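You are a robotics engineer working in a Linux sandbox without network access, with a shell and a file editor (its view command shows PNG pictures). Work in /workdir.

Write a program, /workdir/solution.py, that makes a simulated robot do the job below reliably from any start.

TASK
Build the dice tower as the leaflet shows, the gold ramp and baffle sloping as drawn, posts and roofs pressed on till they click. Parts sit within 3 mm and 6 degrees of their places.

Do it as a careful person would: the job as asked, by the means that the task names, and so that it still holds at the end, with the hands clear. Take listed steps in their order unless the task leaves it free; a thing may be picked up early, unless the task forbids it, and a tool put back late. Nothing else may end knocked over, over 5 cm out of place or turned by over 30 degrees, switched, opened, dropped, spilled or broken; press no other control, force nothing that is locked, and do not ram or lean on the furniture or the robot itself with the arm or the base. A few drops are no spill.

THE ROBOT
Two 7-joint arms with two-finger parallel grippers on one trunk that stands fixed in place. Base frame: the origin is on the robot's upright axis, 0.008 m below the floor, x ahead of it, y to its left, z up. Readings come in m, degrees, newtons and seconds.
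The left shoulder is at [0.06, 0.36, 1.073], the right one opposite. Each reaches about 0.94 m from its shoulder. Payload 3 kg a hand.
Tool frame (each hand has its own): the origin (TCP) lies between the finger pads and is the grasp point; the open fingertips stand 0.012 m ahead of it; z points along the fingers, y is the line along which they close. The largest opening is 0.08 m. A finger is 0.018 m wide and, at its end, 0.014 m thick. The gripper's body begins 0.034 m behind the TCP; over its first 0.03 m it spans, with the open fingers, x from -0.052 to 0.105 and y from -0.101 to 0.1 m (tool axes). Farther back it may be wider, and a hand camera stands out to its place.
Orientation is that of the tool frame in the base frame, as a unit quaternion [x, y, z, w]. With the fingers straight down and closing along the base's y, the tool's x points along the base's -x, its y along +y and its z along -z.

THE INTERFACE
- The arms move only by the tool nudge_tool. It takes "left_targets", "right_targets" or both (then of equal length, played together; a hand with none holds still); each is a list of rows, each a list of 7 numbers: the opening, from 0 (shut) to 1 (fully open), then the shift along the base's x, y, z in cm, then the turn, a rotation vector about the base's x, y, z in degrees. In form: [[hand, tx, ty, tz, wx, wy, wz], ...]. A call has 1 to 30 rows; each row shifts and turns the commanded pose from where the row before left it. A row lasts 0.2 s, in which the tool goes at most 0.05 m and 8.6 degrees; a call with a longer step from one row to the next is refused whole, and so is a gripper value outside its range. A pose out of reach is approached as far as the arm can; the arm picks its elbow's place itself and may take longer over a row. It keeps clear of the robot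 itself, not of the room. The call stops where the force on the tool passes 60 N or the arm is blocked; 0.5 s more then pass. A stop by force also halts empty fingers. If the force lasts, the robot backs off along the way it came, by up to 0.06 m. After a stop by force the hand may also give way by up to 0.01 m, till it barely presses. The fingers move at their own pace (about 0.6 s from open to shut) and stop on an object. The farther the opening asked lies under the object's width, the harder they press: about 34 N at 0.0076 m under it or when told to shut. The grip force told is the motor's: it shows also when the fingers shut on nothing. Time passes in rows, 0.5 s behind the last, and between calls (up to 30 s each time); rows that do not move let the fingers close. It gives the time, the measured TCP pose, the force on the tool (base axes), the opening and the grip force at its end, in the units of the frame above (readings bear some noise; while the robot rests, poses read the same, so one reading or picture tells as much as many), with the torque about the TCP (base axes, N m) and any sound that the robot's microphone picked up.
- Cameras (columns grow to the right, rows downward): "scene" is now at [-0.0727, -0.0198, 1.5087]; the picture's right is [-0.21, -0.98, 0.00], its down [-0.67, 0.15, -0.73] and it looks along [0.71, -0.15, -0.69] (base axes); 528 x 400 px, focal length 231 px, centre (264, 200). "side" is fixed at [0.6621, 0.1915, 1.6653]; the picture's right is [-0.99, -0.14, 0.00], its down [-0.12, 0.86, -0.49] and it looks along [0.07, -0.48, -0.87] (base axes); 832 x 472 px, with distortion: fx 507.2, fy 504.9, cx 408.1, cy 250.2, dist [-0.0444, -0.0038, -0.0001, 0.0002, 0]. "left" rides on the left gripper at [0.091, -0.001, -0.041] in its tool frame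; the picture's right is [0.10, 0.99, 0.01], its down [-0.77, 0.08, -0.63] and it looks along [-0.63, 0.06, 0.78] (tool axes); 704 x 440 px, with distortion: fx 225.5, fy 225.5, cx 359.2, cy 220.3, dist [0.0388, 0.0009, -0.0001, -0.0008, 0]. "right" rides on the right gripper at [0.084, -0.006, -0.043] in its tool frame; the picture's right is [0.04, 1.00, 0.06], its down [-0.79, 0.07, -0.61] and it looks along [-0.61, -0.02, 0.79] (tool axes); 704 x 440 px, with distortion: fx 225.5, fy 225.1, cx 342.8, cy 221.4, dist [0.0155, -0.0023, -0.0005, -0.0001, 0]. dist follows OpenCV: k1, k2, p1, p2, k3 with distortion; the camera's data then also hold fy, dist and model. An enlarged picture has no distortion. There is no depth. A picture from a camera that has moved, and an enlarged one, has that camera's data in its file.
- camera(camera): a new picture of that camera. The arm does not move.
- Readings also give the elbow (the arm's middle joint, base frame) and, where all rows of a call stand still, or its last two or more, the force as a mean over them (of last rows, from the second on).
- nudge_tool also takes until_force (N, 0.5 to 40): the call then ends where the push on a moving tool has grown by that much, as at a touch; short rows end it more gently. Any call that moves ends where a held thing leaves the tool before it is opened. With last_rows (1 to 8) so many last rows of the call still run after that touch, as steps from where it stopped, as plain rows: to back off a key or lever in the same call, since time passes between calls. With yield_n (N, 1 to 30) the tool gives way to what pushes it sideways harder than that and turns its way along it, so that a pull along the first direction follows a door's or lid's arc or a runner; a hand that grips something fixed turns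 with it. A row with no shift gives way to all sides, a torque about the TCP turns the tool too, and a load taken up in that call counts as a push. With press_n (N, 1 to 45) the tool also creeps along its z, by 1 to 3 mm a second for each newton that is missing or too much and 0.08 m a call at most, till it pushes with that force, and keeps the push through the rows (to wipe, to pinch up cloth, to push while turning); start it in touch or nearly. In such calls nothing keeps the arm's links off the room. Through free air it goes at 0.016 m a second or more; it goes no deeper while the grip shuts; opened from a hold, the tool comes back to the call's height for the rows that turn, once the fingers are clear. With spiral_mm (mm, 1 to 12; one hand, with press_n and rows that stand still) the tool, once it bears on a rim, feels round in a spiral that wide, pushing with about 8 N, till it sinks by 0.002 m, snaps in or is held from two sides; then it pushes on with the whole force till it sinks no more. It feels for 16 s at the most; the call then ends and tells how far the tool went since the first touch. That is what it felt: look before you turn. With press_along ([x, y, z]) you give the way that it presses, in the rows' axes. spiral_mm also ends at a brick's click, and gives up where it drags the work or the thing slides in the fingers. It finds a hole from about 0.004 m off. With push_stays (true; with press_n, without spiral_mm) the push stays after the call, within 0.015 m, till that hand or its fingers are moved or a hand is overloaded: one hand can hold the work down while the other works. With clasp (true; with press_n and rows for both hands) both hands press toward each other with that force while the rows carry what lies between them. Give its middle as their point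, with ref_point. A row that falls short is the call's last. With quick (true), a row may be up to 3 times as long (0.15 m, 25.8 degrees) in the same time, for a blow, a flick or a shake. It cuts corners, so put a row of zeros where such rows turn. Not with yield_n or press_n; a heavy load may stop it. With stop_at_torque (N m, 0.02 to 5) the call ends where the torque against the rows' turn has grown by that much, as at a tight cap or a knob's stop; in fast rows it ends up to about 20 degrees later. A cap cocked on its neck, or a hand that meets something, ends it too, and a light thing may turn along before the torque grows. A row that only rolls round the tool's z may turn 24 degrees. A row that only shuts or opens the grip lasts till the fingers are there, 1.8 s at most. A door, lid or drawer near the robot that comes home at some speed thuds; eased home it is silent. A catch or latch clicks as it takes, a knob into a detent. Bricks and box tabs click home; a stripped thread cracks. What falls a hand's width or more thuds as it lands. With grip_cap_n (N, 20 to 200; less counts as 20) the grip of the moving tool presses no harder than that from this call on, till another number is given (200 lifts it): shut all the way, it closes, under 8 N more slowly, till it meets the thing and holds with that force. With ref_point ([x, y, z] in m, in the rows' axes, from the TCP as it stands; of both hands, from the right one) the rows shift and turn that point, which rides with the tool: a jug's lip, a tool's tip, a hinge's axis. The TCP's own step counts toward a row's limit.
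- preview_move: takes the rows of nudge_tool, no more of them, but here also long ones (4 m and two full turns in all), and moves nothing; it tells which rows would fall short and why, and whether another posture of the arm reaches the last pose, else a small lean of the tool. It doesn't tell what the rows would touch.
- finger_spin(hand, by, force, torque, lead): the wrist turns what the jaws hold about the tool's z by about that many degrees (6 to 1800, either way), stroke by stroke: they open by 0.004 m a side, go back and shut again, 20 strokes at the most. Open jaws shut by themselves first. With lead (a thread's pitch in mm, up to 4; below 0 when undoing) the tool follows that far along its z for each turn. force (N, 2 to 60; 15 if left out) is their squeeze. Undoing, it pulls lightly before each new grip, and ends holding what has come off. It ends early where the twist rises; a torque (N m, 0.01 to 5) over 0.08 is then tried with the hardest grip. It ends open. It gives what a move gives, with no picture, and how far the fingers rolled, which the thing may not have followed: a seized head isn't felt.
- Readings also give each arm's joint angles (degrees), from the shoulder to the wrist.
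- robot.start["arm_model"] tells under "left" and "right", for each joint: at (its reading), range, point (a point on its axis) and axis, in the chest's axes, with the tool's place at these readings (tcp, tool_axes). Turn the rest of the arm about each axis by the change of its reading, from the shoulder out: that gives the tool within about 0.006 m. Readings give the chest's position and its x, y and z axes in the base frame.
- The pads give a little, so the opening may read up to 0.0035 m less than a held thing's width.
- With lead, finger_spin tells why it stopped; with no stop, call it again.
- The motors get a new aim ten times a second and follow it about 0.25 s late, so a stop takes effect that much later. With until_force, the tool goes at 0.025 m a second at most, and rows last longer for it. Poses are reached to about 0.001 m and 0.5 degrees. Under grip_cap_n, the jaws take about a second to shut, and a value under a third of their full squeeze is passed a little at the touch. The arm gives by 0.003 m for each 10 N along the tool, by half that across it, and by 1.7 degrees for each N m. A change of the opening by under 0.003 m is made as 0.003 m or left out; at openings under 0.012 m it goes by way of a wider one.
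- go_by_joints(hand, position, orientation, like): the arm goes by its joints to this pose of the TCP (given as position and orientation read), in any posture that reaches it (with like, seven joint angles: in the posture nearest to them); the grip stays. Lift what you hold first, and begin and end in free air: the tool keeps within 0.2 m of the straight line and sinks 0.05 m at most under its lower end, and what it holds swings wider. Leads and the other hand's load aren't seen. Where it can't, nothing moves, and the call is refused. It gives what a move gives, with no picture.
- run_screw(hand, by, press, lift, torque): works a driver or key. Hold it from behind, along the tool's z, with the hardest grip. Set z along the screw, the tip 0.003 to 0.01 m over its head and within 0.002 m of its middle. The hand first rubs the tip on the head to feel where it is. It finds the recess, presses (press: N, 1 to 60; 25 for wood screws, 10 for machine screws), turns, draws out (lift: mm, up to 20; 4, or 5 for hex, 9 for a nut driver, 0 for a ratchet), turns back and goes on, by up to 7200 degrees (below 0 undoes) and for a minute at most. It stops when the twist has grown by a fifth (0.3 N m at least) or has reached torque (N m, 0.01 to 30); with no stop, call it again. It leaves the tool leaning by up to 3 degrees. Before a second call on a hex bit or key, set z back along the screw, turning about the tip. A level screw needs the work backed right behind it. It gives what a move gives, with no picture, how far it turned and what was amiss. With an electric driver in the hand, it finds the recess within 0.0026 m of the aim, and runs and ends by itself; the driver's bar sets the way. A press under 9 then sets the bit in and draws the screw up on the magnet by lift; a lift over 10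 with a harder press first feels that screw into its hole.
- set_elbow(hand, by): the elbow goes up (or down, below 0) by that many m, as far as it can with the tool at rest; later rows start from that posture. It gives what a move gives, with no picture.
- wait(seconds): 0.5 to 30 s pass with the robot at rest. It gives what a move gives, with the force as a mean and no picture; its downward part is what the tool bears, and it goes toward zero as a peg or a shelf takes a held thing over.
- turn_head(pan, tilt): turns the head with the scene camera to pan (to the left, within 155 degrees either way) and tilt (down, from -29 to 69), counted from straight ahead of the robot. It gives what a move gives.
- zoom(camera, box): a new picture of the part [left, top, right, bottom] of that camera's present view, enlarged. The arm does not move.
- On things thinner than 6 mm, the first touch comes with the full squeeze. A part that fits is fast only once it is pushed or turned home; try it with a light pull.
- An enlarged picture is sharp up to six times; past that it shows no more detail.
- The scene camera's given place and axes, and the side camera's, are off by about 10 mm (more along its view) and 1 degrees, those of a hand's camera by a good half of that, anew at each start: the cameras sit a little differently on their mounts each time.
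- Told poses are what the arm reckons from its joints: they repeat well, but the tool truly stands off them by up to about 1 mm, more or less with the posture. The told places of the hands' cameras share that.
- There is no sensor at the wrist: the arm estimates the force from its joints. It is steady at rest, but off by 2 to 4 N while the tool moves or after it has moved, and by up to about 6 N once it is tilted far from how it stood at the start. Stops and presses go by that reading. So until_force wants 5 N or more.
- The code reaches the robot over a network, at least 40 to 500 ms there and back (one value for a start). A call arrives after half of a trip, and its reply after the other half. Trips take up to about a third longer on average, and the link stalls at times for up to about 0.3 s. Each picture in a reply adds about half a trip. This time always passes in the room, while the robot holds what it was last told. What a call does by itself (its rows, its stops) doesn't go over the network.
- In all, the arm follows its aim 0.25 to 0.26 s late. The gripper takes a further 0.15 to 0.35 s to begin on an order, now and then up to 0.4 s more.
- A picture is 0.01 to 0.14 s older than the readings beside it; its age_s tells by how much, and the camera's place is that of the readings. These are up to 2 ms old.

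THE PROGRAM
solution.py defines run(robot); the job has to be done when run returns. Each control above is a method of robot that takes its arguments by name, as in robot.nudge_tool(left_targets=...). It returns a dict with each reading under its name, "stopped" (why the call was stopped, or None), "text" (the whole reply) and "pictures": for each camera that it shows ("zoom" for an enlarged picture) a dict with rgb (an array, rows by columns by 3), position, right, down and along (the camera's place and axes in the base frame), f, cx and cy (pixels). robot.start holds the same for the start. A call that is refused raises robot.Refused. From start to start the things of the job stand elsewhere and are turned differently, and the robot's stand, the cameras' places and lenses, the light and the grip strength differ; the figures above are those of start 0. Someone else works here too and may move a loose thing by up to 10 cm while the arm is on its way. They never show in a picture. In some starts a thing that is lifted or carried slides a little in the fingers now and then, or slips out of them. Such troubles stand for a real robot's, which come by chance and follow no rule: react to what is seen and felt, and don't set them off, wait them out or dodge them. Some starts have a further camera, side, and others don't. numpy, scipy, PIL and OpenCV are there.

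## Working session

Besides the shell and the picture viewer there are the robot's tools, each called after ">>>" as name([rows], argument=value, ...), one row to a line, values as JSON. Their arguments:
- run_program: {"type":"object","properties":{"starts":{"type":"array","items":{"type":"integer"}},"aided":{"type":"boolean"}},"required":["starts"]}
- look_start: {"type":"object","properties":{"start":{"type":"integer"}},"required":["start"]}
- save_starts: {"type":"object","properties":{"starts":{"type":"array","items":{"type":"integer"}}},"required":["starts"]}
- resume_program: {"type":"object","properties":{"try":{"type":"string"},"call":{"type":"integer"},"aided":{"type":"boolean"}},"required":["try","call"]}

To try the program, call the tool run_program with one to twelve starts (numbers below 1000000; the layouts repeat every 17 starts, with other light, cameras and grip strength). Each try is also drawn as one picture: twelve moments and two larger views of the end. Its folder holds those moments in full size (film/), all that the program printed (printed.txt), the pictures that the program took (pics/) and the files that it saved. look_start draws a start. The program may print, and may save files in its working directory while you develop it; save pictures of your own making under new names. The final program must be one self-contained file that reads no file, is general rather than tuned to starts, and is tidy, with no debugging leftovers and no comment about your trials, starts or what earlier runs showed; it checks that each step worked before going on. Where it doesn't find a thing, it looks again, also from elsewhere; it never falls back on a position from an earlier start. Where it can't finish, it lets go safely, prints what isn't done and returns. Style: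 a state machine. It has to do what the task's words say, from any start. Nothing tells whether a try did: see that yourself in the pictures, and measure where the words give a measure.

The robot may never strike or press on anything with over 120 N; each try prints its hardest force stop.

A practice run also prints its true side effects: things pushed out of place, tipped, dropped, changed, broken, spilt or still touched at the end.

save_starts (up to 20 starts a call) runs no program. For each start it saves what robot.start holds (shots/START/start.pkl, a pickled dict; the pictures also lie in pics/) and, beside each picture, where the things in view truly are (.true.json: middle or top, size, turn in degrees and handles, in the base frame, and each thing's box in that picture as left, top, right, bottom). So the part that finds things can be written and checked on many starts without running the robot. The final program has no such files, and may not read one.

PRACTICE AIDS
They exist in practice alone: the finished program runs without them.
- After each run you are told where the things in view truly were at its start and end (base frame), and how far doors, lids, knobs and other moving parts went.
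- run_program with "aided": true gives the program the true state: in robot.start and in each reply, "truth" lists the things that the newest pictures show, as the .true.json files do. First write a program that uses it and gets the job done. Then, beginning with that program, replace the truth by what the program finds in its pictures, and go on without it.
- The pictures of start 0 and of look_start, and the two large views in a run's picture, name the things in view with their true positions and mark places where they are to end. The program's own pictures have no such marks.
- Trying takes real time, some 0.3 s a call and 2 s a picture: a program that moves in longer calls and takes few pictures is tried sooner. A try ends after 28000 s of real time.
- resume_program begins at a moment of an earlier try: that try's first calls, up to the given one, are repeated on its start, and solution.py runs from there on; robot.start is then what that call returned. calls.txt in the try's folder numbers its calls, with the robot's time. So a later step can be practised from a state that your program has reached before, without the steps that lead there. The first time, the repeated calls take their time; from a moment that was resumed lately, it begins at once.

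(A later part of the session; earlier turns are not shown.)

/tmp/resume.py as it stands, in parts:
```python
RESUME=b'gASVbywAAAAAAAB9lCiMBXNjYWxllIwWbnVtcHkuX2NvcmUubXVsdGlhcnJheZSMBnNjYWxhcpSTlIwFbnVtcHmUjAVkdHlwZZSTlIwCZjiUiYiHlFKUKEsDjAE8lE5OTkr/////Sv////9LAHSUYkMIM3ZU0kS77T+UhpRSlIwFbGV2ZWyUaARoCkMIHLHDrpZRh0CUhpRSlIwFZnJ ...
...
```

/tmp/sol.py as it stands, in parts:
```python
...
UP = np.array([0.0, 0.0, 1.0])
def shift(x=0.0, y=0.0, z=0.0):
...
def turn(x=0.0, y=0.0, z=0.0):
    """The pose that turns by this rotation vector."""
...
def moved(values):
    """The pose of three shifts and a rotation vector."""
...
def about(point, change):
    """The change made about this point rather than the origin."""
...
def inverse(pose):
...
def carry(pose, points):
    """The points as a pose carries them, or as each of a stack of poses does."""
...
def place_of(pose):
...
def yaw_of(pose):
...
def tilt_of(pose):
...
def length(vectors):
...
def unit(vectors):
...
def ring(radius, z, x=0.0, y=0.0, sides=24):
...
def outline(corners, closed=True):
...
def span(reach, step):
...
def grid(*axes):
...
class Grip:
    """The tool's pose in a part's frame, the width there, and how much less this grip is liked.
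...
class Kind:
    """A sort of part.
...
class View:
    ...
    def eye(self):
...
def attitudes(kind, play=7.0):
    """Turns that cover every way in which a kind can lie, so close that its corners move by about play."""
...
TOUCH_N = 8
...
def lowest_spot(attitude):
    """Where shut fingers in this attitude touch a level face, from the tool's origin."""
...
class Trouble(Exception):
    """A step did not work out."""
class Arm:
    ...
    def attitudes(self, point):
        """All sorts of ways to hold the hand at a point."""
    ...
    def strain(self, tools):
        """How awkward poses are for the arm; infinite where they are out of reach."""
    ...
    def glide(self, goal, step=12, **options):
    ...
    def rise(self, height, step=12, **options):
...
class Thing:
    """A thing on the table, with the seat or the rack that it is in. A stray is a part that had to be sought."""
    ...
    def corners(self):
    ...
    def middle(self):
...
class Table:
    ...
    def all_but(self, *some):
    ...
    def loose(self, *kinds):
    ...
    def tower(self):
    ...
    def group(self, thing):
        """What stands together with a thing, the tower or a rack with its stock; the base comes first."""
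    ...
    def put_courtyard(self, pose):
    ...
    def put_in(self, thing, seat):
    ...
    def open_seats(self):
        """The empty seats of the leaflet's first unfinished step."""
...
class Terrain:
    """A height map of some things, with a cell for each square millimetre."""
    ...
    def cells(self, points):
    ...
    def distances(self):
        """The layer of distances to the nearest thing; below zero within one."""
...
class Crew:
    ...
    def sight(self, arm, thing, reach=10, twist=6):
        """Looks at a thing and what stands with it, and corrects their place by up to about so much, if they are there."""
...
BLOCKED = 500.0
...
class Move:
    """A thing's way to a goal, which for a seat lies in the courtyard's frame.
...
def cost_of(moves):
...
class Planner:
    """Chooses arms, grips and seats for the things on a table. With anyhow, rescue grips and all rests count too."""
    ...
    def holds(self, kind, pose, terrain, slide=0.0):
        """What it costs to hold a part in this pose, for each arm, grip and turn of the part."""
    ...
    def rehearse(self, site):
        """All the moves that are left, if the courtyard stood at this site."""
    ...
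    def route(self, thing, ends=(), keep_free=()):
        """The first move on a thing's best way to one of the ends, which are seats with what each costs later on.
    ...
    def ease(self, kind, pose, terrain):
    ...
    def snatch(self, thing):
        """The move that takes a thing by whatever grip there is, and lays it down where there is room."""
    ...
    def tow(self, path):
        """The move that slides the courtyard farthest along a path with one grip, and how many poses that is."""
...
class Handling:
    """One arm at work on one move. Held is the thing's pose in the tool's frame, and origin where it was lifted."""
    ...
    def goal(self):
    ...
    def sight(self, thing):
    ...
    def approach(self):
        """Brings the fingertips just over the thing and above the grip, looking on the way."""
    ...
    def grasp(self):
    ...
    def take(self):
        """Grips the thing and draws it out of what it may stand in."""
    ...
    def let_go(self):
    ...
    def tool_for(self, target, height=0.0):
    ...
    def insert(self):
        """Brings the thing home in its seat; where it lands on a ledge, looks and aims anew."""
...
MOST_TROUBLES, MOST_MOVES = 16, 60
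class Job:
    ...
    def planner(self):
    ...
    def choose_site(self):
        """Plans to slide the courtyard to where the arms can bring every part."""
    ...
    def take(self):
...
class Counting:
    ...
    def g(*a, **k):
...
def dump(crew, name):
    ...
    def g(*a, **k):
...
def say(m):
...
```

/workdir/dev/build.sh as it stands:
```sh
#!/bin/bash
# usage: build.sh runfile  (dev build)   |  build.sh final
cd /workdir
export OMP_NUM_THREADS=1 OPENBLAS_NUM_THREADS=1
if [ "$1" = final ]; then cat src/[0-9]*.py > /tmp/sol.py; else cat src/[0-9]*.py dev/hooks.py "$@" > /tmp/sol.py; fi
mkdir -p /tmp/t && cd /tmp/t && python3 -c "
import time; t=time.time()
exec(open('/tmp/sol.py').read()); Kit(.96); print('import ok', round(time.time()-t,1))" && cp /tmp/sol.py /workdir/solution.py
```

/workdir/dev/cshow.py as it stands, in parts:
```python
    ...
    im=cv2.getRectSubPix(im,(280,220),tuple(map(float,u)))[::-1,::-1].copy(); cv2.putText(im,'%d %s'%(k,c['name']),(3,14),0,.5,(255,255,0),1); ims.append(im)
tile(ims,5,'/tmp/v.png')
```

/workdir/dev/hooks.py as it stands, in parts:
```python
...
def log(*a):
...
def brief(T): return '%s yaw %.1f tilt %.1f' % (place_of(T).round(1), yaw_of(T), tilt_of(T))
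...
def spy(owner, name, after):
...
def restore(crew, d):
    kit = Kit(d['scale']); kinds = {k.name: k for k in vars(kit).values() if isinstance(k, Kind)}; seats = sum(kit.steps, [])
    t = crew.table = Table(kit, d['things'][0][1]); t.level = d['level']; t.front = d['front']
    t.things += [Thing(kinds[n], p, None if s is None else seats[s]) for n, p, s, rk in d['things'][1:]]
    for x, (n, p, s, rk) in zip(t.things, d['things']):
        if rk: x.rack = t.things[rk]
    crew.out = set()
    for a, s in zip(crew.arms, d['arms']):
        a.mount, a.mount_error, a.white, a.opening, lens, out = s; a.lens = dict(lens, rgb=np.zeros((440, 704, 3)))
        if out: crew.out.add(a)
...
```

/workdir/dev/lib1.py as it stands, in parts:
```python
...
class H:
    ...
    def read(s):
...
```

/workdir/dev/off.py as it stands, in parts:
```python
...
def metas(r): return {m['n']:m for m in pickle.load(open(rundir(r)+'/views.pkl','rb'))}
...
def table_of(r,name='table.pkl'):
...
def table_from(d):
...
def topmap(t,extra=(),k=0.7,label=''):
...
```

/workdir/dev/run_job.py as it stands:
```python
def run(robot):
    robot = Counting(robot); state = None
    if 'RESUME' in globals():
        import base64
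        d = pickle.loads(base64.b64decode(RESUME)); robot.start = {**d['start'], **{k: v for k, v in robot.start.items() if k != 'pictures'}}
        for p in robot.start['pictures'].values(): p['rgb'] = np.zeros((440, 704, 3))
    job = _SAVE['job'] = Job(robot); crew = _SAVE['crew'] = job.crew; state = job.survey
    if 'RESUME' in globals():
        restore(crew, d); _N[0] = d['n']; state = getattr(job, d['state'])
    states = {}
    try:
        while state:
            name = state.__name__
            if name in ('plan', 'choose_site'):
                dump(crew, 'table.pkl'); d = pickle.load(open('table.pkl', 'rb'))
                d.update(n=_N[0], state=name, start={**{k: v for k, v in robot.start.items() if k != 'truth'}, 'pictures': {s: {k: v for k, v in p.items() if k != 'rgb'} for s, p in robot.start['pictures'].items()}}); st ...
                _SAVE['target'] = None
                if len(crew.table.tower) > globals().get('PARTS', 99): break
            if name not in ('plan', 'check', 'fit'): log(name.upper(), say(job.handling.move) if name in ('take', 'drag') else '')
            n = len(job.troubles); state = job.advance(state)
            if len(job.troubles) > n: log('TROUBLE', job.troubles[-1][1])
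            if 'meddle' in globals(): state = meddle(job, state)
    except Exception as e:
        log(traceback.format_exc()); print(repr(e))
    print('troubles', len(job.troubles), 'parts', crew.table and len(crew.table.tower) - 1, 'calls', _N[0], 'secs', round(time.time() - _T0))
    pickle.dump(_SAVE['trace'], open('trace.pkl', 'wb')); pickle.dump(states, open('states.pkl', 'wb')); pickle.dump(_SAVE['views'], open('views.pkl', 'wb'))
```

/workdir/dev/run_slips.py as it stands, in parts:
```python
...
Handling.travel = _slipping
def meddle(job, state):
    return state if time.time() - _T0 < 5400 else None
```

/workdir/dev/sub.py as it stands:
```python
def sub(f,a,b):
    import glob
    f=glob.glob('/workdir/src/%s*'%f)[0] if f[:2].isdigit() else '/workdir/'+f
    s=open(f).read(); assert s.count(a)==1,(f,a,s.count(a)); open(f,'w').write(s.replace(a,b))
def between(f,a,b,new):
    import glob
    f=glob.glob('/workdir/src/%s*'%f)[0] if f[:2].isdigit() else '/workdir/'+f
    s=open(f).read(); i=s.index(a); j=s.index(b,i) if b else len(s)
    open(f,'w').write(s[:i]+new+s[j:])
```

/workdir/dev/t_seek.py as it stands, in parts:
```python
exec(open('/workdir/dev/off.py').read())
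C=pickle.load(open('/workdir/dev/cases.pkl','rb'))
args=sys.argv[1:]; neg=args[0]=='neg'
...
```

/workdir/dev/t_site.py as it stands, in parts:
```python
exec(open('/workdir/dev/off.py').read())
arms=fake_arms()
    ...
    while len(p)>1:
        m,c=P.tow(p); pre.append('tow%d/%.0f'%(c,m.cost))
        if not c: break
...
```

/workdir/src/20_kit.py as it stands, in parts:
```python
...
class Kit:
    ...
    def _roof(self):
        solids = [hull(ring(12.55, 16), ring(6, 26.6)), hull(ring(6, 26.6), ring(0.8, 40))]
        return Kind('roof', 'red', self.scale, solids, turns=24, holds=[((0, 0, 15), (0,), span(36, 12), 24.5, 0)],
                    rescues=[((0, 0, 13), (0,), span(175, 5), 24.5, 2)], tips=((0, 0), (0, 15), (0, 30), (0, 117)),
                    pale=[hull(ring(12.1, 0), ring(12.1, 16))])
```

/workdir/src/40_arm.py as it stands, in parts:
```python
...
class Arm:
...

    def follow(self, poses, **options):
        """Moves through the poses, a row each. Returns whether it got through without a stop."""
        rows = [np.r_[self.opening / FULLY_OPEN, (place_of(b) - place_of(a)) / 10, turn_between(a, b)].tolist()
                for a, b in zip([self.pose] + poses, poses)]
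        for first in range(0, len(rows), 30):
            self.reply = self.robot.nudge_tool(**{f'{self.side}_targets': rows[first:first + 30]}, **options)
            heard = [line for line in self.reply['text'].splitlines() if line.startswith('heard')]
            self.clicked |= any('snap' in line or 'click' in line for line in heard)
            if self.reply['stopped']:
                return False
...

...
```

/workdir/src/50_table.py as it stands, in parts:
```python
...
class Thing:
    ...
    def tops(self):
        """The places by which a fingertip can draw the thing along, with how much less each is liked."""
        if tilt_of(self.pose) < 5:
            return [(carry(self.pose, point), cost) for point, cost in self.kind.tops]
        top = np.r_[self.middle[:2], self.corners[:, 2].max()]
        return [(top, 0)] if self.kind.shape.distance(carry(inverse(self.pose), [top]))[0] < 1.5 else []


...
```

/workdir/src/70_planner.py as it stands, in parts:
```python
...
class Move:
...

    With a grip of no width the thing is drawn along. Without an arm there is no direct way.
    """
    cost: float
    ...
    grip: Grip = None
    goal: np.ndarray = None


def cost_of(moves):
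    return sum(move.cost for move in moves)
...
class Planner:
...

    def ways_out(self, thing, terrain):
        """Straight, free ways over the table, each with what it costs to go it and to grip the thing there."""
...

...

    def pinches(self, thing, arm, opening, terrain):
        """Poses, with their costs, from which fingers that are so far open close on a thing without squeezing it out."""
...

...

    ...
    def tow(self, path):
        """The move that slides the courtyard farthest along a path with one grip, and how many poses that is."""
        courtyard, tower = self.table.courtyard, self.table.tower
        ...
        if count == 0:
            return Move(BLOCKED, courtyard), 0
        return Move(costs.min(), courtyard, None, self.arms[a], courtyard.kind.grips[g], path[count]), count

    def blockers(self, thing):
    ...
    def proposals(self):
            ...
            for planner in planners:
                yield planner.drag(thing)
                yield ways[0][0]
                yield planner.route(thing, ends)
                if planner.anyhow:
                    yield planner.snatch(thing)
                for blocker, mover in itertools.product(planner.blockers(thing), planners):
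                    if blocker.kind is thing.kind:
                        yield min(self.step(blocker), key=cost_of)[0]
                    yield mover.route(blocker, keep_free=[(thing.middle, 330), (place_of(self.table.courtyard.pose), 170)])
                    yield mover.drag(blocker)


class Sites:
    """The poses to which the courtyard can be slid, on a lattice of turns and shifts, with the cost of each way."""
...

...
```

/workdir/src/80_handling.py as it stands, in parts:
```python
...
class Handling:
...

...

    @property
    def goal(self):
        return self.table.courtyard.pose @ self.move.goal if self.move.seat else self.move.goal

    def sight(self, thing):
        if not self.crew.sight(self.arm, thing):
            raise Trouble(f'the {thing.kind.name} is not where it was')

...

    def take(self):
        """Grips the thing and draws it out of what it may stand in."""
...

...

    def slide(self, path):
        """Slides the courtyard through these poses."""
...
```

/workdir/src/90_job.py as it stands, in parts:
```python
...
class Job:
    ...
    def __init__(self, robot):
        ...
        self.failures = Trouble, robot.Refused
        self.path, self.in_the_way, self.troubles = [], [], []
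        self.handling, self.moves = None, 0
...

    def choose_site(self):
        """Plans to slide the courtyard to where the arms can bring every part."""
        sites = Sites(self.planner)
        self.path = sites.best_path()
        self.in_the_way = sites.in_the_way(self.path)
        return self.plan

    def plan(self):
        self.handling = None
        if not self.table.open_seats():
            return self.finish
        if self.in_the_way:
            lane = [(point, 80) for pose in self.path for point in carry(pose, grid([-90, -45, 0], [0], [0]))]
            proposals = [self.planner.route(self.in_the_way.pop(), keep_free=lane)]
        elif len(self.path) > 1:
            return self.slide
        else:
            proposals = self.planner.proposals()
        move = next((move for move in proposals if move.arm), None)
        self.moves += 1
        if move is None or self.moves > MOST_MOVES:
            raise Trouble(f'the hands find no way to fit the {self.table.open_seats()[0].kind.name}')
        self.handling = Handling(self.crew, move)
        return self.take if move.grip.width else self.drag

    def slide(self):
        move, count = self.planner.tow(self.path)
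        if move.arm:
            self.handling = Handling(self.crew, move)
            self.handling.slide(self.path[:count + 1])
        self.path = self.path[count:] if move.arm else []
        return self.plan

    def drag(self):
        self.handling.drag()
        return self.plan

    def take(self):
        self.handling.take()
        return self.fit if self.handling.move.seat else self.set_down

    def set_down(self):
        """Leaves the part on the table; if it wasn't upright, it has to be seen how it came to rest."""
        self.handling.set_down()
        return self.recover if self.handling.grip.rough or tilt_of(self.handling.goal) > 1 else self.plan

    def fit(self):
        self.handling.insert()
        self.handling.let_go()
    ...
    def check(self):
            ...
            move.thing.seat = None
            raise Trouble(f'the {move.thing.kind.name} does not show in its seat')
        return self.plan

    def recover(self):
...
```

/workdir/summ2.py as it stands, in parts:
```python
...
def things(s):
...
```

```bash
cd /workdir && cp -r src /tmp/src_before_haul && python3 - <<'E'
import sys; sys.path.insert(0,'/workdir/dev')
from sub import *
sub('50',"""        top = np.r_[self.middle[:2], self.corners[:, 2].max()]
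        return [(top, 0)] if self.kind.shape.distance(carry(inverse(self.pose), [top]))[0] < 1.5 else []
""","""        shape = self.kind.shape
        offsets = np.vstack([np.eye(3), -np.eye(3)]) * 0.35 * np.ptp(shape.corners, axis=0) @ self.pose[:2, :3].T
        tops = np.array([[*self.middle[:2] + offset, self.corners[:, 2].max()]
                         for offset in [0, *offsets[length(offsets) > 10]]])
        return [(top, 0) for top in tops[shape.distance(carry(inverse(self.pose), tops)) < 3]]

    @property
    def footprint(self):
        return self.corners[ConvexHull(self.corners[:, :2]).vertices]
""")
sub('70',"""    With a grip of no width the thing is drawn along. Without an arm there is no direct way.
""","""    With a path the thing is slid through those poses. Without an arm there is no direct way.
""")
sub('70',"""    goal: np.ndarray = None

""","""    goal: np.ndarray = None
    path: list = None

""")
between('70','    def ways_out','    def pinches','''    def straight_ways(self, thing, terrain):
        """Free paths over the table, each with what it costs to go it and to grip the thing at its end."""
        room, front = terrain.distances(), self.table.front
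        foot = carry(thing.pose, thing.kind.shape.points)
        least = np.clip(room.take(terrain.cells(foot)).min() - 1.2, -3, 4)
        for direction in ring(1, 0, sides=20) @ front[:3, :3].T:
            path = [thing.pose]
            for distance in range(10, 270, 10):
                there, path = foot + direction * distance, path + [shift(*direction * distance) @ thing.pose]
                if room.take(terrain.cells(there)).min() <= least or carry(inverse(front), there.mean(0))[0] < 30:
                    break
                if distance % 20 == 0:
                    cost = self.ease(thing.kind, path[-1], terrain)
                    yield cost + distance / 30, path
                    if cost < 1:
                        break

    def winding_ways(self, thing, terrain):
        """The same for paths that may turn, and brush other things."""
        lattice = Lattice(self, thing, least_room=-3)
        middles = lattice.places(thing.kind.shape.middle)
        reach = np.min([length((middles - arm.shoulder)[:, :2]) for arm in self.arms], axis=0)
        room = np.minimum(terrain.distances().take(terrain.cells(middles)), 40)
        for node in lattice.least_of(lattice.way.ravel() / 100 + np.maximum(reach - 720, 0) / 10 - room / 2, 12):
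            yield self.ease(thing.kind, lattice.pose(node), terrain) + lattice.way[node] / 100, lattice.path(node)

    def drag(self, thing):
        """The move in which a fingertip draws a thing that is hard to grip to where that is easier."""
        terrain = self.terrain([thing])
        best, now = Move(BLOCKED, thing), self.ease(thing.kind, thing.pose, terrain)
        if now < 7 or not thing.tops or not (self.anyhow or thing.stands):
            return best
        ways = (self.winding_ways if self.anyhow else self.straight_ways)(thing, terrain)
        ways = sorted((way for way in ways if way[0] < now - 3), key=lambda way: way[0])
        footprint = thing.footprint[:, :2].astype(np.float32)
        for arm, (top, risk) in itertools.product(self.arms, thing.tops):
            grips = inverse(thing.pose) @ [shift(*top - lowest_spot(each)) @ each for each in arm.attitudes(top)]
            for cost, path in ways:
                borne_at = top + 0.7 * (top[2] - self.table.level) * unit(place_of(path[-1]) - place_of(path[0]))
                if thing.stands and cv2.pointPolygonTest(footprint, borne_at[:2], False) <= 0:
                    continue
                efforts = np.full(len(grips), cost + risk)
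                for pose in path:
                    left = efforts < best.cost
                    here = Planner([arm], self.table).efforts(pose @ grips[left], 0, terrain, 120)[0]
                    efforts[left] = np.maximum(efforts[left], cost + risk + here)
                if efforts.min() < best.cost:
                    best = Move(efforts.min(), thing, None, arm, Grip(grips[efforts.argmin()], 0, 0), path[-1], path)
        return best

''')
sub('50',"""    @property
    def tops(self):""","""    @property
    def stands(self):
        return tilt_of(self.pose) < 5

    @property
    def tops(self):""")
sub('50',"        if tilt_of(self.pose) < 5:\n            return [(carry","        if self.stands:\n            return [(carry")
sub('70','''        """The move that slides the courtyard farthest along a path with one grip, and how many poses that is."""''','''        """The move that slides the courtyard farthest along a path with one grip."""''')
sub('70',"""            return Move(BLOCKED, courtyard), 0
        return Move(costs.min(), courtyard, None, self.arms[a], courtyard.kind.grips[g], path[count]), count
""","""            return Move(BLOCKED, courtyard)
        return Move(costs.min(), courtyard, None, self.arms[a], courtyard.kind.grips[g], path[count], path[:count + 1])
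""")
sub('70',"""                yield planner.drag(thing)
                yield ways[0][0]
                yield planner.route(thing, ends)
                if planner.anyhow:
                    yield planner.snatch(thing)
""","""                if planner.anyhow:
                    yield planner.route(thing, ends)
                    yield planner.snatch(thing)
                    yield planner.drag(thing)
                else:
                    yield planner.drag(thing)
                    yield ways[0][0]
                    yield planner.route(thing, ends)
""")
between('70','class Sites',None,'''class Lattice:
    """The poses to which a thing can be slid, as turns and shifts, with the cost of the way to each."""
    AXES = span(120, 7.5), span(300, 10), span(400, 10)
    STEPS = length(grid(span(12, 12), span(10, 10), span(10, 10))).reshape(3, 3, 3)
    HERE = tuple(len(axis) // 2 for axis in AXES)

    def __init__(self, planner, thing, least_room, movable=()):
        self.planner, self.table, self.movable = planner, planner.table, movable
        self.turned = np.array([about(thing.middle, turn(z=yaw)) @ thing.pose for yaw in self.AXES[0]])
        self.shifts = carry(turn(z=yaw_of(self.table.front)), grid(*self.AXES[1:], [0]))
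        rim = [np.linspace(a, b, 2 + int(length(b - a) / 8)) for a, b in outline(thing.footprint)]
        self.rim = carry(inverse(thing.pose), np.vstack(rim))
        toll = self._tolls(planner.terrain([*self.table.group(thing), *movable]), least_room)
        self.way = np.full(toll.shape, np.inf)
        self.way[self.HERE] = 0
        for _ in range(70):
            self.way = np.minimum(self.way, ndimage.grey_erosion(self.way, structure=-self.STEPS) + toll)

    def _tolls(self, fixed, least_room):
        """What it costs to pass each pose, for want of room or for things that would have to be moved."""
        rooms = fixed.distances(), Terrain(self.movable, self.table.level).distances()
        tolls = []
        for pose in self.turned:
            points = carry(pose, self.rim) + self.shifts[:, None]
            room, spare = (layer.take(fixed.cells(points)).min(1) for layer in rooms)
            room = np.minimum(room, carry(inverse(self.table.front), points)[..., 0].min(1) + 4)
            tolls.append(np.where(room < least_room, np.inf, np.maximum(12 - room, 0) ** 2) + 60 * (spare < 10))
        return np.reshape(tolls, [len(axis) for axis in self.AXES])

    def pose(self, node):
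        return shift(*self.shifts[node[1] * len(self.AXES[2]) + node[2]]) @ self.turned[node[0]]

    def places(self, point):
        """Where a point of the thing is at each node."""
        return (carry(self.turned, [point]) + self.shifts).reshape(-1, 3)

    def path(self, node):
        """The poses from where the thing is to this node."""
        nodes, padded = [tuple(node)], np.pad(self.way, 1, constant_values=np.inf)
        while self.way[nodes[-1]] > 0:
            around = padded[tuple(slice(k, k + 3) for k in nodes[-1])] + np.where(self.STEPS, self.STEPS, np.inf)
            nodes.append(tuple(np.add(nodes[-1], np.unravel_index(around.argmin(), around.shape)) - 1))
        return [self.pose(node) for node in reversed(nodes)]

    def least_of(self, costs, count):
        """The nodes of least cost that are well apart from each other."""
        places, nodes = grid(*self.AXES) * [1.5, 1, 1], []
        while len(nodes) < count and costs.min() < np.inf:
            nodes.append(np.unravel_index(costs.argmin(), self.way.shape))
            costs = np.where(length(places - places[costs.argmin()]) < 38, np.inf, costs)
        return nodes


class Sites(Lattice):
    """The courtyard's lattice. Roofs that are easy to grip can be moved out of its way."""

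    def __init__(self, planner):
        roofs = [thing for thing in planner.table.loose(planner.table.kit.roof)
                 if planner.ease(thing.kind, thing.pose, planner.terrain([thing])) < 8]
        super().__init__(planner, planner.table.courtyard, least_room=2, movable=roofs)

    def in_the_way(self, path):
        rim = carry(np.array(path), self.rim)[..., :2]
        return [thing for thing in self.movable if len(path) > 1 and
                length(rim - thing.middle[:2]).min() < min(19, length(rim[0] - thing.middle[:2]).min() - 1)]

    def promising(self, count):
        """Nodes that are chosen by how well the arms reach the parts and the tower."""
        table, towers = self.table, self.places(np.zeros(3))
        shoulders = np.array([arm.shoulder[:2] for arm in self.planner.arms])
        at_tower = (np.maximum(length(towers[:, None, :2] - shoulders) - 660, 0) / 70) ** 3
        guess = self.way.ravel() / 250
        for thing in table.all_but(*table.tower):
            if thing.kind.grips:
                at_part = (np.maximum(length(thing.middle[:2] - shoulders) - 760, 0) / 45) ** 3
                guess = guess + (np.minimum(at_part - at_part.min(), thing.kind.relay) + at_tower).min(1)
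        posts = Terrain(table.loose(table.kit.post), table.level)
        return self.least_of(guess + np.maximum(120 - posts.distances().take(posts.cells(towers)), 0) / 8, count)

    def best_path(self):
        """The way to the site at which the rest of the job is easiest; it may be to stay."""
        bother = 3 if len(self.table.tower) == 1 else 30
        return self.path(min([self.HERE] + self.promising(9), key=lambda node: (
            cost_of(self.planner.rehearse(self.pose(node))) + self.way[node] / 250 + bother * (node != self.HERE))))

    def path_aside(self, things):
        """The way to a site that leaves the table free between these things and its front."""
        across = self.table.front[:3, 1]
        gaps = [abs((self.places(point) - thing.middle) @ across) for point in self.rim[::5] for thing in things]
        return self.path(self.least_of(self.way.ravel() / 250 - np.minimum(np.min(gaps, axis=0), 130) / 4, 1)[0])
''')
sub('40',"""    def follow(self""","""    def through(self, poses, step, degrees=3):
        \"\"\"Poses from where the hand is through all of these.\"\"\"
        return [pose for a, b in zip([self.pose] + poses, poses) for pose in self.between(a, b, step, degrees)]

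    def follow(self""")
between('80','    def slide(self',None,'''    def slide(self):
        """Slides the courtyard, with most of its weight in the hand."""
        arm, path = self.arm, self.move.path
        self.grasp()
        arm.rise(4, 2)
        free = arm.follow(arm.through([self.tool_for(pose, 4) for pose in path], 5), until_force=3 * TOUCH_N)
        self.let_go()
        self.table.put_courtyard(shift(*self.thing.pose[:2, 3], path[0][2, 3]) @ turn(z=yaw_of(self.thing.pose)))
        self.sight(self.thing)
        if not free:
            raise Trouble('the courtyard does not slide all the way')

    def drag(self):
        """Draws the thing over the table with the shut fingers' tips."""
        arm, thing, (start, *path) = self.arm, self.thing, self.move.path
        arm.opening = 0
        self.approach()
        arm.glide(shift(z=-8) @ thing.pose @ self.grip.pose, 2, until_force=TOUCH_N)
        tools = arm.through([pose @ inverse(start) @ arm.pose for pose in path], 4)
        arm.follow([arm.pose] * 5 + tools, press_n=9, press_along=[0, 0, -1])
        thing.pose = self.goal @ inverse(start) @ thing.pose
        self.let_go()
''')
between('90','    def choose_site','    def take(self','''    def choose_site(self):
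        """Plans to slide the courtyard to where the arms can bring every part, or out of their way to a lost one."""
        sites = Sites(self.planner)
        self.path = sites.path_aside(self.hemmed_in) if self.hemmed_in else sites.best_path()
        self.in_the_way = sites.in_the_way(self.path)
        return self.plan

    def plan(self):
        self.handling = None
        if not self.table.open_seats():
            return self.finish
        due = self.table.open_seats()[0].kind
        if self.in_the_way:
            lane = [(point, 80) for pose in self.path for point in carry(pose, grid([-90, -45, 0], [0], [0]))]
            proposals = [self.planner.route(self.in_the_way.pop(), keep_free=lane)]
        elif len(self.path) > 1:
            return self.slide
        else:
            proposals = self.planner.proposals()
        move = next((move for move in proposals if move.arm), None)
        self.moves += 1
        if move is None and not self.hemmed_in:
            self.hemmed_in = self.table.loose(due)
            return self.choose_site
        if move is None or self.moves > MOST_MOVES:
            raise Trouble(f'the hands find no way to fit the {due.name}')
        self.handling = Handling(self.crew, move)
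        return self.drag if move.path else self.take

    def slide(self):
        move = self.planner.tow(self.path)
        if move.arm:
            self.handling = Handling(self.crew, move)
            self.handling.slide()
        self.path = self.path[len(move.path) - 1:] if move.arm else []
        return self.plan

    def drag(self):
        """A part that lies may have rolled or swung, so it is sought anew."""
        thing = self.handling.thing
        self.handling.drag()
        if not thing.stands:
            return self.recover
        self.handling.sight(thing)
        return self.plan

''')
sub('90',"self.path, self.in_the_way, self.troubles = [], [], []","self.path, self.in_the_way, self.hemmed_in, self.troubles = [], [], [], []")
sub('90',"""does not show in its seat')
        return self.plan""","""does not show in its seat')
        was_aside, self.hemmed_in = self.hemmed_in, []
        return self.choose_site if was_aside or move.thing.stray else self.plan""")
E
cat > dev/t_rescue.py <<'E'
_args=__import__('sys').argv[1:]; __import__('sys').argv[1:]=[]
exec(open('/workdir/dev/t_site.py').read())
C=pickle.load(open('/workdir/dev/cases.pkl','rb'))
def scene(k):
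    if '_' in str(k):
        t=table_of(k); x=max(t.loose(*t.kit.parts),key=lambda x:tilt_of(x.pose)); x.stray=True; return t,x
    c=C[int(k)]; first=[x for x in C if x['run']==c['run']][0]
    now=table_from(c['table']); x0=now.things[c['index']]
    M=metas(c['run']); n=max(n for n in M if n<first['views'][0]); t=table_from(M[n]['table'])
    prev=table_from(M[max(n for n in M if n<c['views'][0])]['table']); was=prev.things[c['index']]
    x=min(t.loose(x0.kind),key=lambda y:length(y.middle-was.middle)); home=x.middle; x.pose,x.rack,x.stray=x0.pose,None,True
    pts=carry(x.pose,x.kind.shape.points); sh=t.kit.courtyard.shape
    if min(sh.distance(carry(inverse(p),pts)).min() for p in (c['site'],t.courtyard.pose))>2: t.put_courtyard(c['site'])
    for r in t.loose(t.kit.roof):
        if r is not x and sh.distance(carry(inverse(t.courtyard.pose),[r.middle]))[0]<15: r.pose=shift(0,-260)@r.pose
    while t.open_seats()[0].kind is not x.kind: t.put_in(t.loose(t.open_seats()[0].kind)[0],t.open_seats()[0])
    for y in sorted(t.loose(x.kind),key=lambda y:y.middle[0]):
        if y is not x and y.middle[0]<home[0]-5:
            t.put_in(y,min(t.open_seats(),key=lambda s:-(t.courtyard.pose@s.pose)[0,3]))
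    return t,x
def rescue(t,x,pics=None):
    out=[]; aside=False
    for _ in range(12):
        if x.seat: return out
        t0=time.time(); m=next((m for m in Planner(arms,t).proposals() if m.arm),None)
        if pics is not None: print('  ',m and say(m),'%.0fs'%(time.time()-t0),flush=True); pics.append(topmap(t,k=.5))
        if m is None:
            if aside: break
            aside=True; path=Sites(Planner(arms,t)).path_aside([x]); p=path
            while len(p)>1:
                m=Planner(arms,t).tow(p); out.append('>aside%d/%.0f'%(len(m.path or []),m.cost))
                if not m.arm: break
                p=p[len(m.path)-1:]; t.put_courtyard(p[0])
            continue
        out.append(('*' if m.thing is x else '')+say(m)[0 if m.thing.kind is not x.kind else 3:]+('' if m.seat else '>drag%d'%len(m.path) if not m.grip.width else '>snatch%.0f'%tilt_of(m.goal) if m.grip.rough else '>%.0f'%tilt_of(m.goal)))
        m.thing.rack=None
        if m.seat: t.put_in(m.thing,m.seat)
        else:
            m.thing.pose=m.goal
            y=m.thing
            if (1<tilt_of(m.goal)<45 or m.grip.rough) and not m.path:
                ax=m.goal[:3,abs(m.goal[2,:3]).argmax()]; ax=ax*np.sign(ax[2]); p=about(y.middle,turn(*unit(np.cross(ax,UP))*np.degrees(np.arccos(min(ax[2],1)))))@m.goal
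                if y.kind.name=='roof' and tilt_of(p)>45: p=shift(*y.middle)@turn(z=np.degrees(np.arctan2(p[1,2],p[0,2])))@y.kind.rests[-1]
                y.pose=p; y.pose=shift(z=t.level-y.corners[:,2].min())@p
                if m.grip.rough and not aside:
                    path=Sites(Planner(arms,t)).best_path(); t.put_courtyard(path[-1])
                    if len(path)>1: out.append('>slide')
    return out+['STUCK']
if _args:
  for k in ([k for k in range(len(C)) if C[k]['ok'] and k%2==int(_args[1])] if _args[:1]==['half'] else _args):
    t,x=scene(k); t0=time.time(); pics=[] if _args[0]!='half' else None
    if tilt_of(x.pose)<3 and _args[0]=='half': continue
    head='%s %s t%.0f h%.0f r%.0f:'%(k,x.kind.name[:2],tilt_of(x.pose),x.middle[2]-t.level,min(length((x.middle-a.shoulder)[:2]) for a in arms))
    print(head,*[s for s in rescue(t,x,pics) if s[0] in '*S' or '>' in s],'%.0fs'%(time.time()-t0),flush=True)
    if pics: pickle.dump(pics,open('/tmp/pics_%s.pkl'%k,'wb'))
E
sed -i "s/m,c=P.tow(p); /m=P.tow(p); c=len(m.path or [0])-1; /" dev/t_site.py
(timeout 560 python3 dev/t_rescue.py 023_start13 023_start12 > /tmp/r0.txt 2>&1 &) ; timeout 560 python3 dev/t_rescue.py 023_start6 13 > /tmp/r1.txt 2>&1; sleep 15; cat /tmp/r0.txt /tmp/r1.txt | cut -c1-190
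```

```text
   None 53s
   po:R-10/3 23s
   po:R+45/11 3s
023_start13 po t90 h9 r770: >aside15/2 *R-10/3>drag11 *R+45/11 80s
   None 18s
   wi:Re-45/58 80s
   pl:Re+15/45 81s
   pl:R+10/43 77s
   po:L+51/12 11s
   po:R+35/12 1s
023_start12 po t90 h9 r891: >aside12/34 >aside2/2 wi:Re-45/58>0 pl:Re+15/45>0 pl:R+10/43>0 *L+51/12>drag27 *R+35/12 268s
   None 29s
   None 31s
023_start6 po t90 h9 r857: >aside14/3 STUCK 61s
   ro:R+62/8 2s
   ro:R+53/0 73s
   ro:R+58/1 73s
   ro:R+48/0 75s
   ro:R+58/1 72s
   ro:R+48/0 70s
   ro:R+58/1 67s
```

```bash
cd /workdir && cat > /tmp/a.py <<'E'
exec(open('/workdir/dev/t_rescue.py').read())
t,x=scene('023_start6'); path=Sites(Planner(arms,t)).path_aside([x]); t.put_courtyard(path[-1]); P=Planner(arms,t,True); ter=P.terrain([x])
print(x.tops)
ways=list(P.winding_ways(x,ter))
for c,p in ways: print(round(c,1),len(p),carry(p[-1],x.kind.shape.middle))
for arm in arms:
  for top,_ in x.tops:
    tools=np.array([shift(*top - lowest_spot(each)) @ each for each in arm.attitudes(top)]); e=Planner([arm],t).efforts(tools,0,ter,120)[0]
    print(arm.side,top,(arm.strain(tools)<np.inf).sum(),(e<np.inf).sum(),e.min())
    if ways and e.min()<np.inf:
        p=min(ways,key=lambda w:w[0])[1]; g=inverse(x.pose)@tools[e<np.inf]
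        print([int((Planner([arm],t).efforts(q@g,0,ter,120)[0]<np.inf).sum()) for q in p])
print([(carry(q,x.kind.shape.middle)[:2].round().tolist(),round(yaw_of(q@inverse(x.pose)))) for q in p])
Image.fromarray(topmap(t,k=.7)).save('/tmp/v.png')
t,x=scene('13'); P=Planner(arms,t,True)
for _ in range(2):
    print(x.middle-[0,0,t.level],tilt_of(x.pose),x.pose[:3,2]); h=P.holds(x.kind,x.pose,P.terrain([x])); print(h.min(), [(round(np.degrees(np.arctan2(-g.pose[2,0],-g.pose[2,2])))) for g,c in zip(x.kind.grips,h.min((0,2))) if c<np.inf])
    m=P.snatch(x); x.pose=m.goal
E
timeout 500 python3 /tmp/a.py 2>&1 | cut -c1-600
```

```text
[(array([859.65, -52.13, 763.95]), 0), (array([903.17, -62.88, 763.95]), 0), (array([816.13, -41.39, 763.95]), 0)]
10.1 31 [ 763.07 -213.29  755.01]
inf 31 [ 770.02 -244.14  755.01]
6.8 31 [ 763.07 -213.29  755.01]
6.4 37 [ 750.16 -141.65  755.01]
6.8 31 [ 770.02 -244.14  755.01]
6.9 35 [ 775.98 -284.94  755.01]
9.0 35 [ 763.07 -213.29  755.01]
7.2 34 [ 769.02 -254.09  755.01]
6.6 37 [ 750.16 -141.65  755.01]
7.4 31 [ 770.02 -244.14  755.01]
7.0 35 [ 775.98 -284.94  755.01]
7.0 42 [735.33 111.1  755.01]
right [859.65 -52.13 763.95] 287 43 3.4624446509257574
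[43, 20, 1, 0, 0, 0, 0, 0, 0, 0, 0, 0, 0, 0, 0, 0, 0, 0, 0, 0, 0, 3, 3, 1, 0, 0, 0, 0, 0, 0, 0, 0, 0, 0, 0, 0, 0]
right [903.17 -62.88 763.95] 29 0 inf
right [816.13 -41.39 763.95] 409 76 1.3465262850587312
[76, 70, 69, 32, 14, 6, 0, 0, 0, 0, 0, 0, 0, 0, 0, 0, 0, 2, 2, 20, 42, 47, 44, 19, 6, 5, 5, 5, 16, 17, 13, 7, 2, 0, 0, 6, 16]
left [859.65 -52.13 763.95] 0 0 inf
left [903.17 -62.88 763.95] 0 0 inf
left [816.13 -41.39 763.95] 287 3 6.526327137754731
[3, 1, 0, 0, 0, 0, 0, 0, 0, 0, 0, 0, 0, 0, 0, 0, 0, 0, 0, 0, 0, 0, 0, 0, 0, 0, 0, 0, 0, 0, 0, 1, 1, 2, 2, 2, 2]
[([860.0, -52.0], 0), ([870.0, -53.0], 8), ([880.0, -54.0], 8), ([890.0, -45.0], 15), ([900.0, -46.0], 15), ([910.0, -47.0], 15), ([920.0, -48.0], 15), ([930.0, -49.0], 15), ([940.0, -50.0], 15), ([950.0, -51.0], 15), ([959.0, -62.0], 15), ([958.0, -72.0], 15), ([957.0, -82.0], 15), ([956.0, -92.0], 15), ([955.0, -102.0], 15), ([954.0, -112.0], 15), ([953.0, -122.0], 15), ([942.0, -131.0], 15), ([931.0, -140.0], 15), ([920.0, -149.0], 15), ([909.0, -158.0], 15), ([899.0, -157.0], 15), ([889.0, -156.0], 15), ([880.0, -155.0], 15), ([870.0, -154.0], 15), ([860.0, -153.0], 15), ([850.0, -152.0], 
[ 922.92 -229.81    8.43] 115.75563129942144 [-0.64  0.63 -0.43]
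inf []
[ 631.72 -363.92   10.9 ] 99.93201688513443 [ 0.98  0.06 -0.17]
0.008966573859295297 [-105, -100, -95, -90, 90, 95, 100, 105]
```

```bash
cd /workdir && python3 - <<'E'
import sys; sys.path.insert(0,'/workdir/dev')
from sub import *
sub('70',"lattice = Lattice(self, thing, least_room=-3)","lattice = Lattice(self, thing, least_room=-3, farthest=10)")
sub('70',"def __init__(self, planner, thing, least_room, movable=()):","def __init__(self, planner, thing, least_room, farthest=np.inf, movable=()):")
sub('70',"""        self.way = np.full(toll.shape""","""        toll[:, self.AXES[1] > farthest] = np.inf
        self.way = np.full(toll.shape""")
sub('70',"""            room = np.minimum(room, carry(inverse(self.table.front), points)[..., 0].min(1) + 4)
            tolls.append(np.where(room < least_room, np.inf, np.maximum(12 - room, 0) ** 2) + 60 * (spare < 10))""",
"""            room = np.minimum(room, carry(inverse(self.table.front), points)[..., 0].min(1) + 4) - least_room
            tolls.append(np.where(room < 0, np.inf, np.maximum(10 - room, 0) ** 2) + 60 * (spare < 10))""")
sub('70','''with the cost of the way to each."""''','''with the cost of the way to each.

    The thing keeps the least room round it, and goes inward on the table by farthest at the most.
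    """''')
sub('20',"""        return Kind('roof', 'red', self.scale, solids, turns=24, holds=[((0, 0, 15), (0,), span(36, 12), 24.5, 0)],
                    rescues=[((0, 0, 13), (0,), span(175, 5), 24.5, 2)], tips=((0, 0), (0, 15), (0, 30), (0, 117)),
""","""        rescues = [((-3 * np.sin(np.radians(lean)), 0, 13), (0,), (lean,), 24.5, 2) for lean in span(175, 7)]
        return Kind('roof', 'red', self.scale, solids, turns=24, holds=[((0, 0, 15), (0,), span(36, 12), 24.5, 0)],
                    rescues=rescues, tips=((0, 0), (0, 15), (0, 30), (0, 117)),
""")
E
(timeout 560 python3 dev/t_rescue.py 023_start6 023_start13 > /tmp/r0.txt 2>&1 &) ; timeout 560 python3 dev/t_rescue.py 13 12 > /tmp/r1.txt 2>&1; sleep 25; cat /tmp/r0.txt /tmp/r1.txt | cut -c1-190
```

```text
Still running in the background as job /tmp/bash_jobs.1000/ea4159b570be (pid 9716).
```

```bash
sleep 10; cat /tmp/r0.txt /tmp/r1.txt | cut -c1-190; cd /workdir; cat > /tmp/a.py <<'E'
exec(open('/workdir/dev/t_rescue.py').read())
t,x=scene('13'); P=Planner(arms,t,True); ter=P.terrain([x])
ang=lambda g:round(np.degrees(np.arctan2(-g.pose[2,0],-g.pose[2,2])))
for rest in x.kind.rests:
  for yaw in (0,90,180):
    pose=shift(632,-364,t.level)@turn(z=yaw)@rest
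    t0=time.time(); h=P.holds(x.kind,pose,ter); print(round(tilt_of(pose)),yaw,[(ang(g),round(c)) for g,c in zip(x.kind.grips,h.min((0,2))) if c<np.inf][::2],'%.2f'%(time.time()-t0))
E
python3 /tmp/a.py | cut -c1-220
```

```text
   ga:Re-20/47 107s
   po:L-60/5 12s
   po:R-90/25 3s
   po:R+45/11 3s
023_start6 po t90 h9 r857: ga:Re-20/47>0 *L-60/5>snatch103 *R-90/25>90 *R+45/11 155s
   po:L+6/15 29s
   po:L-90/25 4s
   po:L+40/11 5s
023_start13 po t90 h9 r770: *L+6/15>drag30 *L-90/25>90 *L+40/11 38s
   ro:R+62/8 2s
   ro:R+53/0 49s
   ro:R+58/1 56s
   ro:R+48/0 55s
   ro:R+58/1 59s
   ro:R+48/0 57s
   ro:R+58/1 58s
   ro:R+48/0 57s
   ro:R+58/1 63s
   ro:R+48/0 58s
0 0 [(-36, 5), (-12, 0), (12, 0), (-7, 0), (7, 0)] 0.10
0 90 [(-36, 5), (-12, 0), (12, 0), (-7, 0), (7, 0)] 0.09
0 180 [(-36, 5), (-12, 0), (12, 0), (-7, 0), (7, 0)] 0.09
15 0 [(-36, 7), (-12, 0), (12, 0), (-70, 8), (-35, 9), (-21, 0), (-7, 0), (7, 0), (21, 0)] 0.09
15 90 [(-36, 1), (-12, 0), (12, 0), (36, 1), (-63, 6), (-49, 3), (-35, 1), (-21, 0), (-7, 1), (7, 0), (21, 0), (35, 1)] 0.10
15 180 [(-36, 1), (-12, 0), (24, 1), (-70, 9), (-56, 4), (-42, 2), (-28, 0), (-14, 0), (21, 1), (35, 4)] 0.08
30 0 [(-36, 1), (-12, 1), (12, 1), (36, 0), (-84, 16), (-49, 1), (-28, 1), (-14, 1), (0, 2), (14, 1), (28, 0), (49, 1)] 0.10
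30 90 [(-36, 0), (-12, 3), (12, 1), (36, 0), (-84, 7), (-70, 4), (-56, 2), (-42, 0), (-28, 1), (-14, 4), (0, 2), (14, 1), (28, 0), (42, 0)] 0.10
30 180 [(-36, 0), (24, 1), (-84, 9), (-70, 4), (-56, 2), (-42, 0), (-28, 0), (35, 1), (49, 4)] 0.07
117 0 [(-119, 1), (-105, 1), (70, 8), (84, 3), (98, 1), (112, 0)] 0.02
117 90 [(-147, 10), (-133, 1), (-119, 0), (63, 9), (77, 4), (91, 2), (105, 0), (119, 0), (133, 1)] 0.02
117 180 [(-147, 10), (-133, 1), (-119, 0), (-98, 1), (112, 1), (126, 1)] 0.02
```

```bash
cd /workdir && python3 - <<'E'
import sys; sys.path.insert(0,'/workdir/dev')
from sub import *
sub('20',"(0, 30), (0, 117))","(0, 30), (0, 88), (0, 116))")
E
cat > /tmp/a.py <<'E'
exec(open('/workdir/dev/t_rescue.py').read())
t,x=scene('023_start13'); P=Planner(arms,t,True); m=P.drag(x); print(say(m))
im=topmap(t,k=1.0); f=lambda P:np.c_[(520-P[:,1]),(1020-P[:,0])].round().astype(np.int32)
for q in m.path[::2]: cv2.polylines(im,[f(Thing(x.kind,q).footprint)],True,(255,0,0),1)
Image.fromarray(im[100:520,250:850]).save('/tmp/v.png')
E
(timeout 300 python3 dev/t_rescue.py 13 12 > /tmp/r1.txt 2>&1 &); python3 /tmp/a.py; sleep 200; cat /tmp/r1.txt
```

```text
po:L+6/15
   ro:R+62/8 2s
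   ro:R+82/43 56s
   ro:R-70/27 53s
   ro:R+0/0 0s
13 ro t116 h8 r873: *R+62/8>snatch100 *R+82/43>88 *R-70/27>15 *R+0/0 113s
   ro:R-70/28 59s
   ro:R+0/0 2s
12 ro t90 h12 r633: *R-70/28>15 *R+0/0 60s
```

View /tmp/v.png

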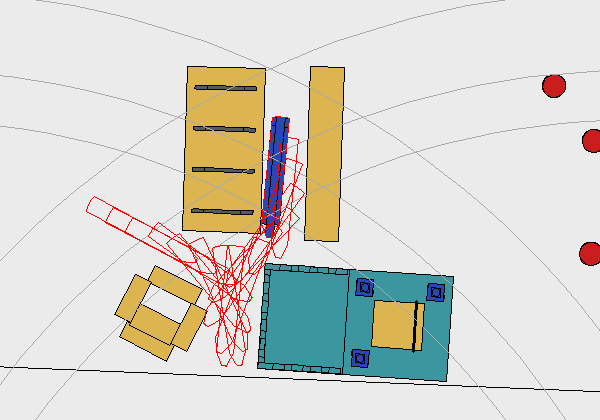

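```bash
cd /workdir && python3 - <<'E'
import sys; sys.path.insert(0,'/workdir/dev')
from sub import *
sub('70',"""        for node in lattice.least_of(lattice.way.ravel() / 100 + np.maximum(reach - 720, 0) / 10 - room / 2, 12):
""","""        effort = np.where(lattice.way < 650, lattice.way / 100, np.inf)
        for node in lattice.least_of(effort.ravel() + np.maximum(reach - 720, 0) / 10 - room / 2, 12):
""")
sub('70',"+ lattice.way[node] / 100, lattice.path(node)","+ effort[node], lattice.path(node)")
E
(timeout 560 python3 dev/t_rescue.py 023_start13 > /tmp/r0.txt 2>&1 &) ; timeout 560 python3 dev/t_rescue.py 023_start12 > /tmp/r1.txt 2>&1; cat /tmp/r0.txt /tmp/r1.txt | cut -c1-190; python3 -c "
import pickle
for s in (6,12,13,3,7,9): print(s,sorted(pickle.load(open('runs/023_start%d/states.pkl'%s,'rb')))[-6:])"
```

```text
   po:L-8/10 20s
   po:R+50/13 3s
023_start13 po t90 h9 r770: *L-8/10>drag10 *R+50/13 23s
   None 17s
   wi:Re-45/58 77s
   po:L+60/15 10s
   po:R+35/12 1s
023_start12 po t90 h9 r891: >aside12/34 >aside2/2 wi:Re-45/58>0 *L+60/15>drag24 *R+35/12 106s
6 [367, 390, 442, 468, 486, 505]
12 [234, 260, 283, 338, 357, 376]
13 [169, 193, 218, 243, 261, 280]
3 [80, 95, 122, 144, 169, 226]
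7 [63, 75, 98, 124, 150, 206]
9 [547, 577, 602, 661, 689, 716]
```

```bash
cd /workdir && cat > dev/resume.sh <<'E'
#!/bin/bash
# usage: resume.sh run:call:more_parts ...
cd /workdir
python3 - "$@" <<'P' && dev/build.sh /tmp/resume.py dev/run_job.py
import pickle,base64,sys
out=[]
for a in sys.argv[1:]:
    r,n,more=a.split(':'); n=int(n); L=lambda f:pickle.load(open('runs/%s/%s.pkl'%(r,f),'rb')); S=L('states'); T=L('trace')
    d=dict(S[max(k for k in S if k<=n)])
    if n not in S:
        d.update(next(v for v in L('views') if v['n']>n)['table'],n=n,state='recover'); d['arms']=[a[:5]+(True,) for a in d['arms']]
    d['clock']=T[max(k for k in T if k<=n and 'clock' in T[k][3])][3]['clock']; d['parts']=sum(t[2] is not None for t in d['things'])+int(more)
    out.append(d); print(a,d['state'],d['clock'],d['parts'])
open('/tmp/resume.py','w').write('RESUME=%r\n'%base64.b64encode(pickle.dumps(out)))
P
E
python3 - <<'E'
import sys; sys.path.insert(0,'/workdir/dev')
from sub import *
sub('dev/run_job.py',"d = pickle.loads(base64.b64decode(RESUME)); ","d = min(pickle.loads(base64.b64decode(RESUME)), key=lambda d: abs(d['clock'] - robot.start['clock'])); globals()['PARTS'] = d['parts']; ")
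sub('dev/run_job.py',"            if 'meddle' in globals(): state = meddle(job, state)","            if time.time() - _T0 > globals().get('CAP', 4000 if 'RESUME' in globals() else 9000): break")
sub('dev/run_slips.py',"def meddle(job, state):\n    return state if time.time() - _T0 < 5400 else None","CAP = 7500")
sub('dev/hooks.py',"        if rk: x.rack = t.things[rk]\n","        if rk: x.rack = t.things[rk]\n        x.stray = not x.stands\n")
E
cat >> dev/hooks.py <<'E'
spy(Job, 'choose_site', lambda r, j: len(j.path) > 1 and log('  path', len(j.path), 'aside' if j.hemmed_in else '', brief(j.path[0]), '->', brief(j.path[-1])))
E
dev/resume.sh 023_start13:243:1 023_start12:338:2 023_start6:468:2 023_start9:727:1
```

```text
023_start13:243:1 plan 643.2 5
023_start12:338:2 plan 971.1 6
023_start6:468:2 plan 1244.2 6
023_start9:727:1 recover 2089.1 11
import ok 2.9
```

>>> resume_program(try="023_start13", call=243, aided=true)

```text
start 13: the program ran to its end; ended at 1221 s after 177 calls; force stops 0; side effects: none; picture: runs/025_start13/film.png
truly, at the start (base frame, m): tower courtyard middle [0.684, -0.159, 0.76], turned -95.0 degrees; dice ramp middle [0.84, 0.163, 0.761], turned -73.0 degrees; gate wall middle [0.816, -0.425, 0.773], turned 88.0 degrees; window wall middle [0.692, -0.421, 0.773], turned -92.0 degrees; plain wall middle [0.79, 0.046, 0.773], turned -92.0 degrees; window wall middle [0.749, 0.047, 0.773], turned -92.0 degrees; plain wall middle [0.734, -0.423, 0.773], turned -92.0 degrees; window wall middle [0.775, -0.424, 0.773], turned -92.0 degrees; plain wall middle [0.832, 0.044, 0.773], turned -92.0 degrees; window wall middle [0.708, 0.048, 0.773], turned 88.0 degrees; dice baffle middle [0.607, 0.11, 0.76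], turned -117.0 degrees; battlement crown middle [0.637, -0.606, 0.755], turned -111.0 degrees; grooved post middle [0.705, -0.052, 0.81], turned -92.0 degrees; grooved post middle [0.746, -0.053, 0.81], turned -92.0 degrees; grooved post middle [0.787, -0.054, 0.81], turned -92.0 degrees; grooved post middle [0.828, -0.056, 0.81], turned -92.0 degrees
truly, at the end (base frame, m): tower courtyard middle [0.584, -0.086, 0.76], turned -176.0 degrees; dice ramp middle [0.588, -0.128, 0.772], turned -175.0 degrees; gate wall middle [0.816, -0.425, 0.773], turned 88.0 degrees; window wall middle [0.692, -0.421, 0.773], turned -92.0 degrees; plain wall middle [0.79, 0.046, 0.773], turned -92.0 degrees; window wall middle [0.749, 0.047, 0.773], turned -92.0 degrees; plain wall middle [0.734, -0.423, 0.773], turned -92.0 degrees; window wall middle [0.775, -0.424, 0.773], turned -92.0 degrees; plain wall middle [0.832, 0.044, 0.773], turned -92.0 degrees; window wall middle [0.708, 0.048, 0.773], turned 88.0 degrees; dice baffle middle [0.612, 0.141, 0.76], turned -103.0 degrees; battlement crown middle [0.637, -0.606, 0.755], turned -111.0 degrees; grooved post middle [0.555, -0.166, 0.812], turned 95.0 degrees; grooved post middle [0.626, -0.161, 0.812], turned 5.0 degrees; grooved post middle [0.549, -0.095, 0.812], turned 5.0 degrees; grooved post middle [0.62, -0.09, 0.812], turned 5.0 degrees
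troubles 0 parts 5 calls 420 secs 1081
```

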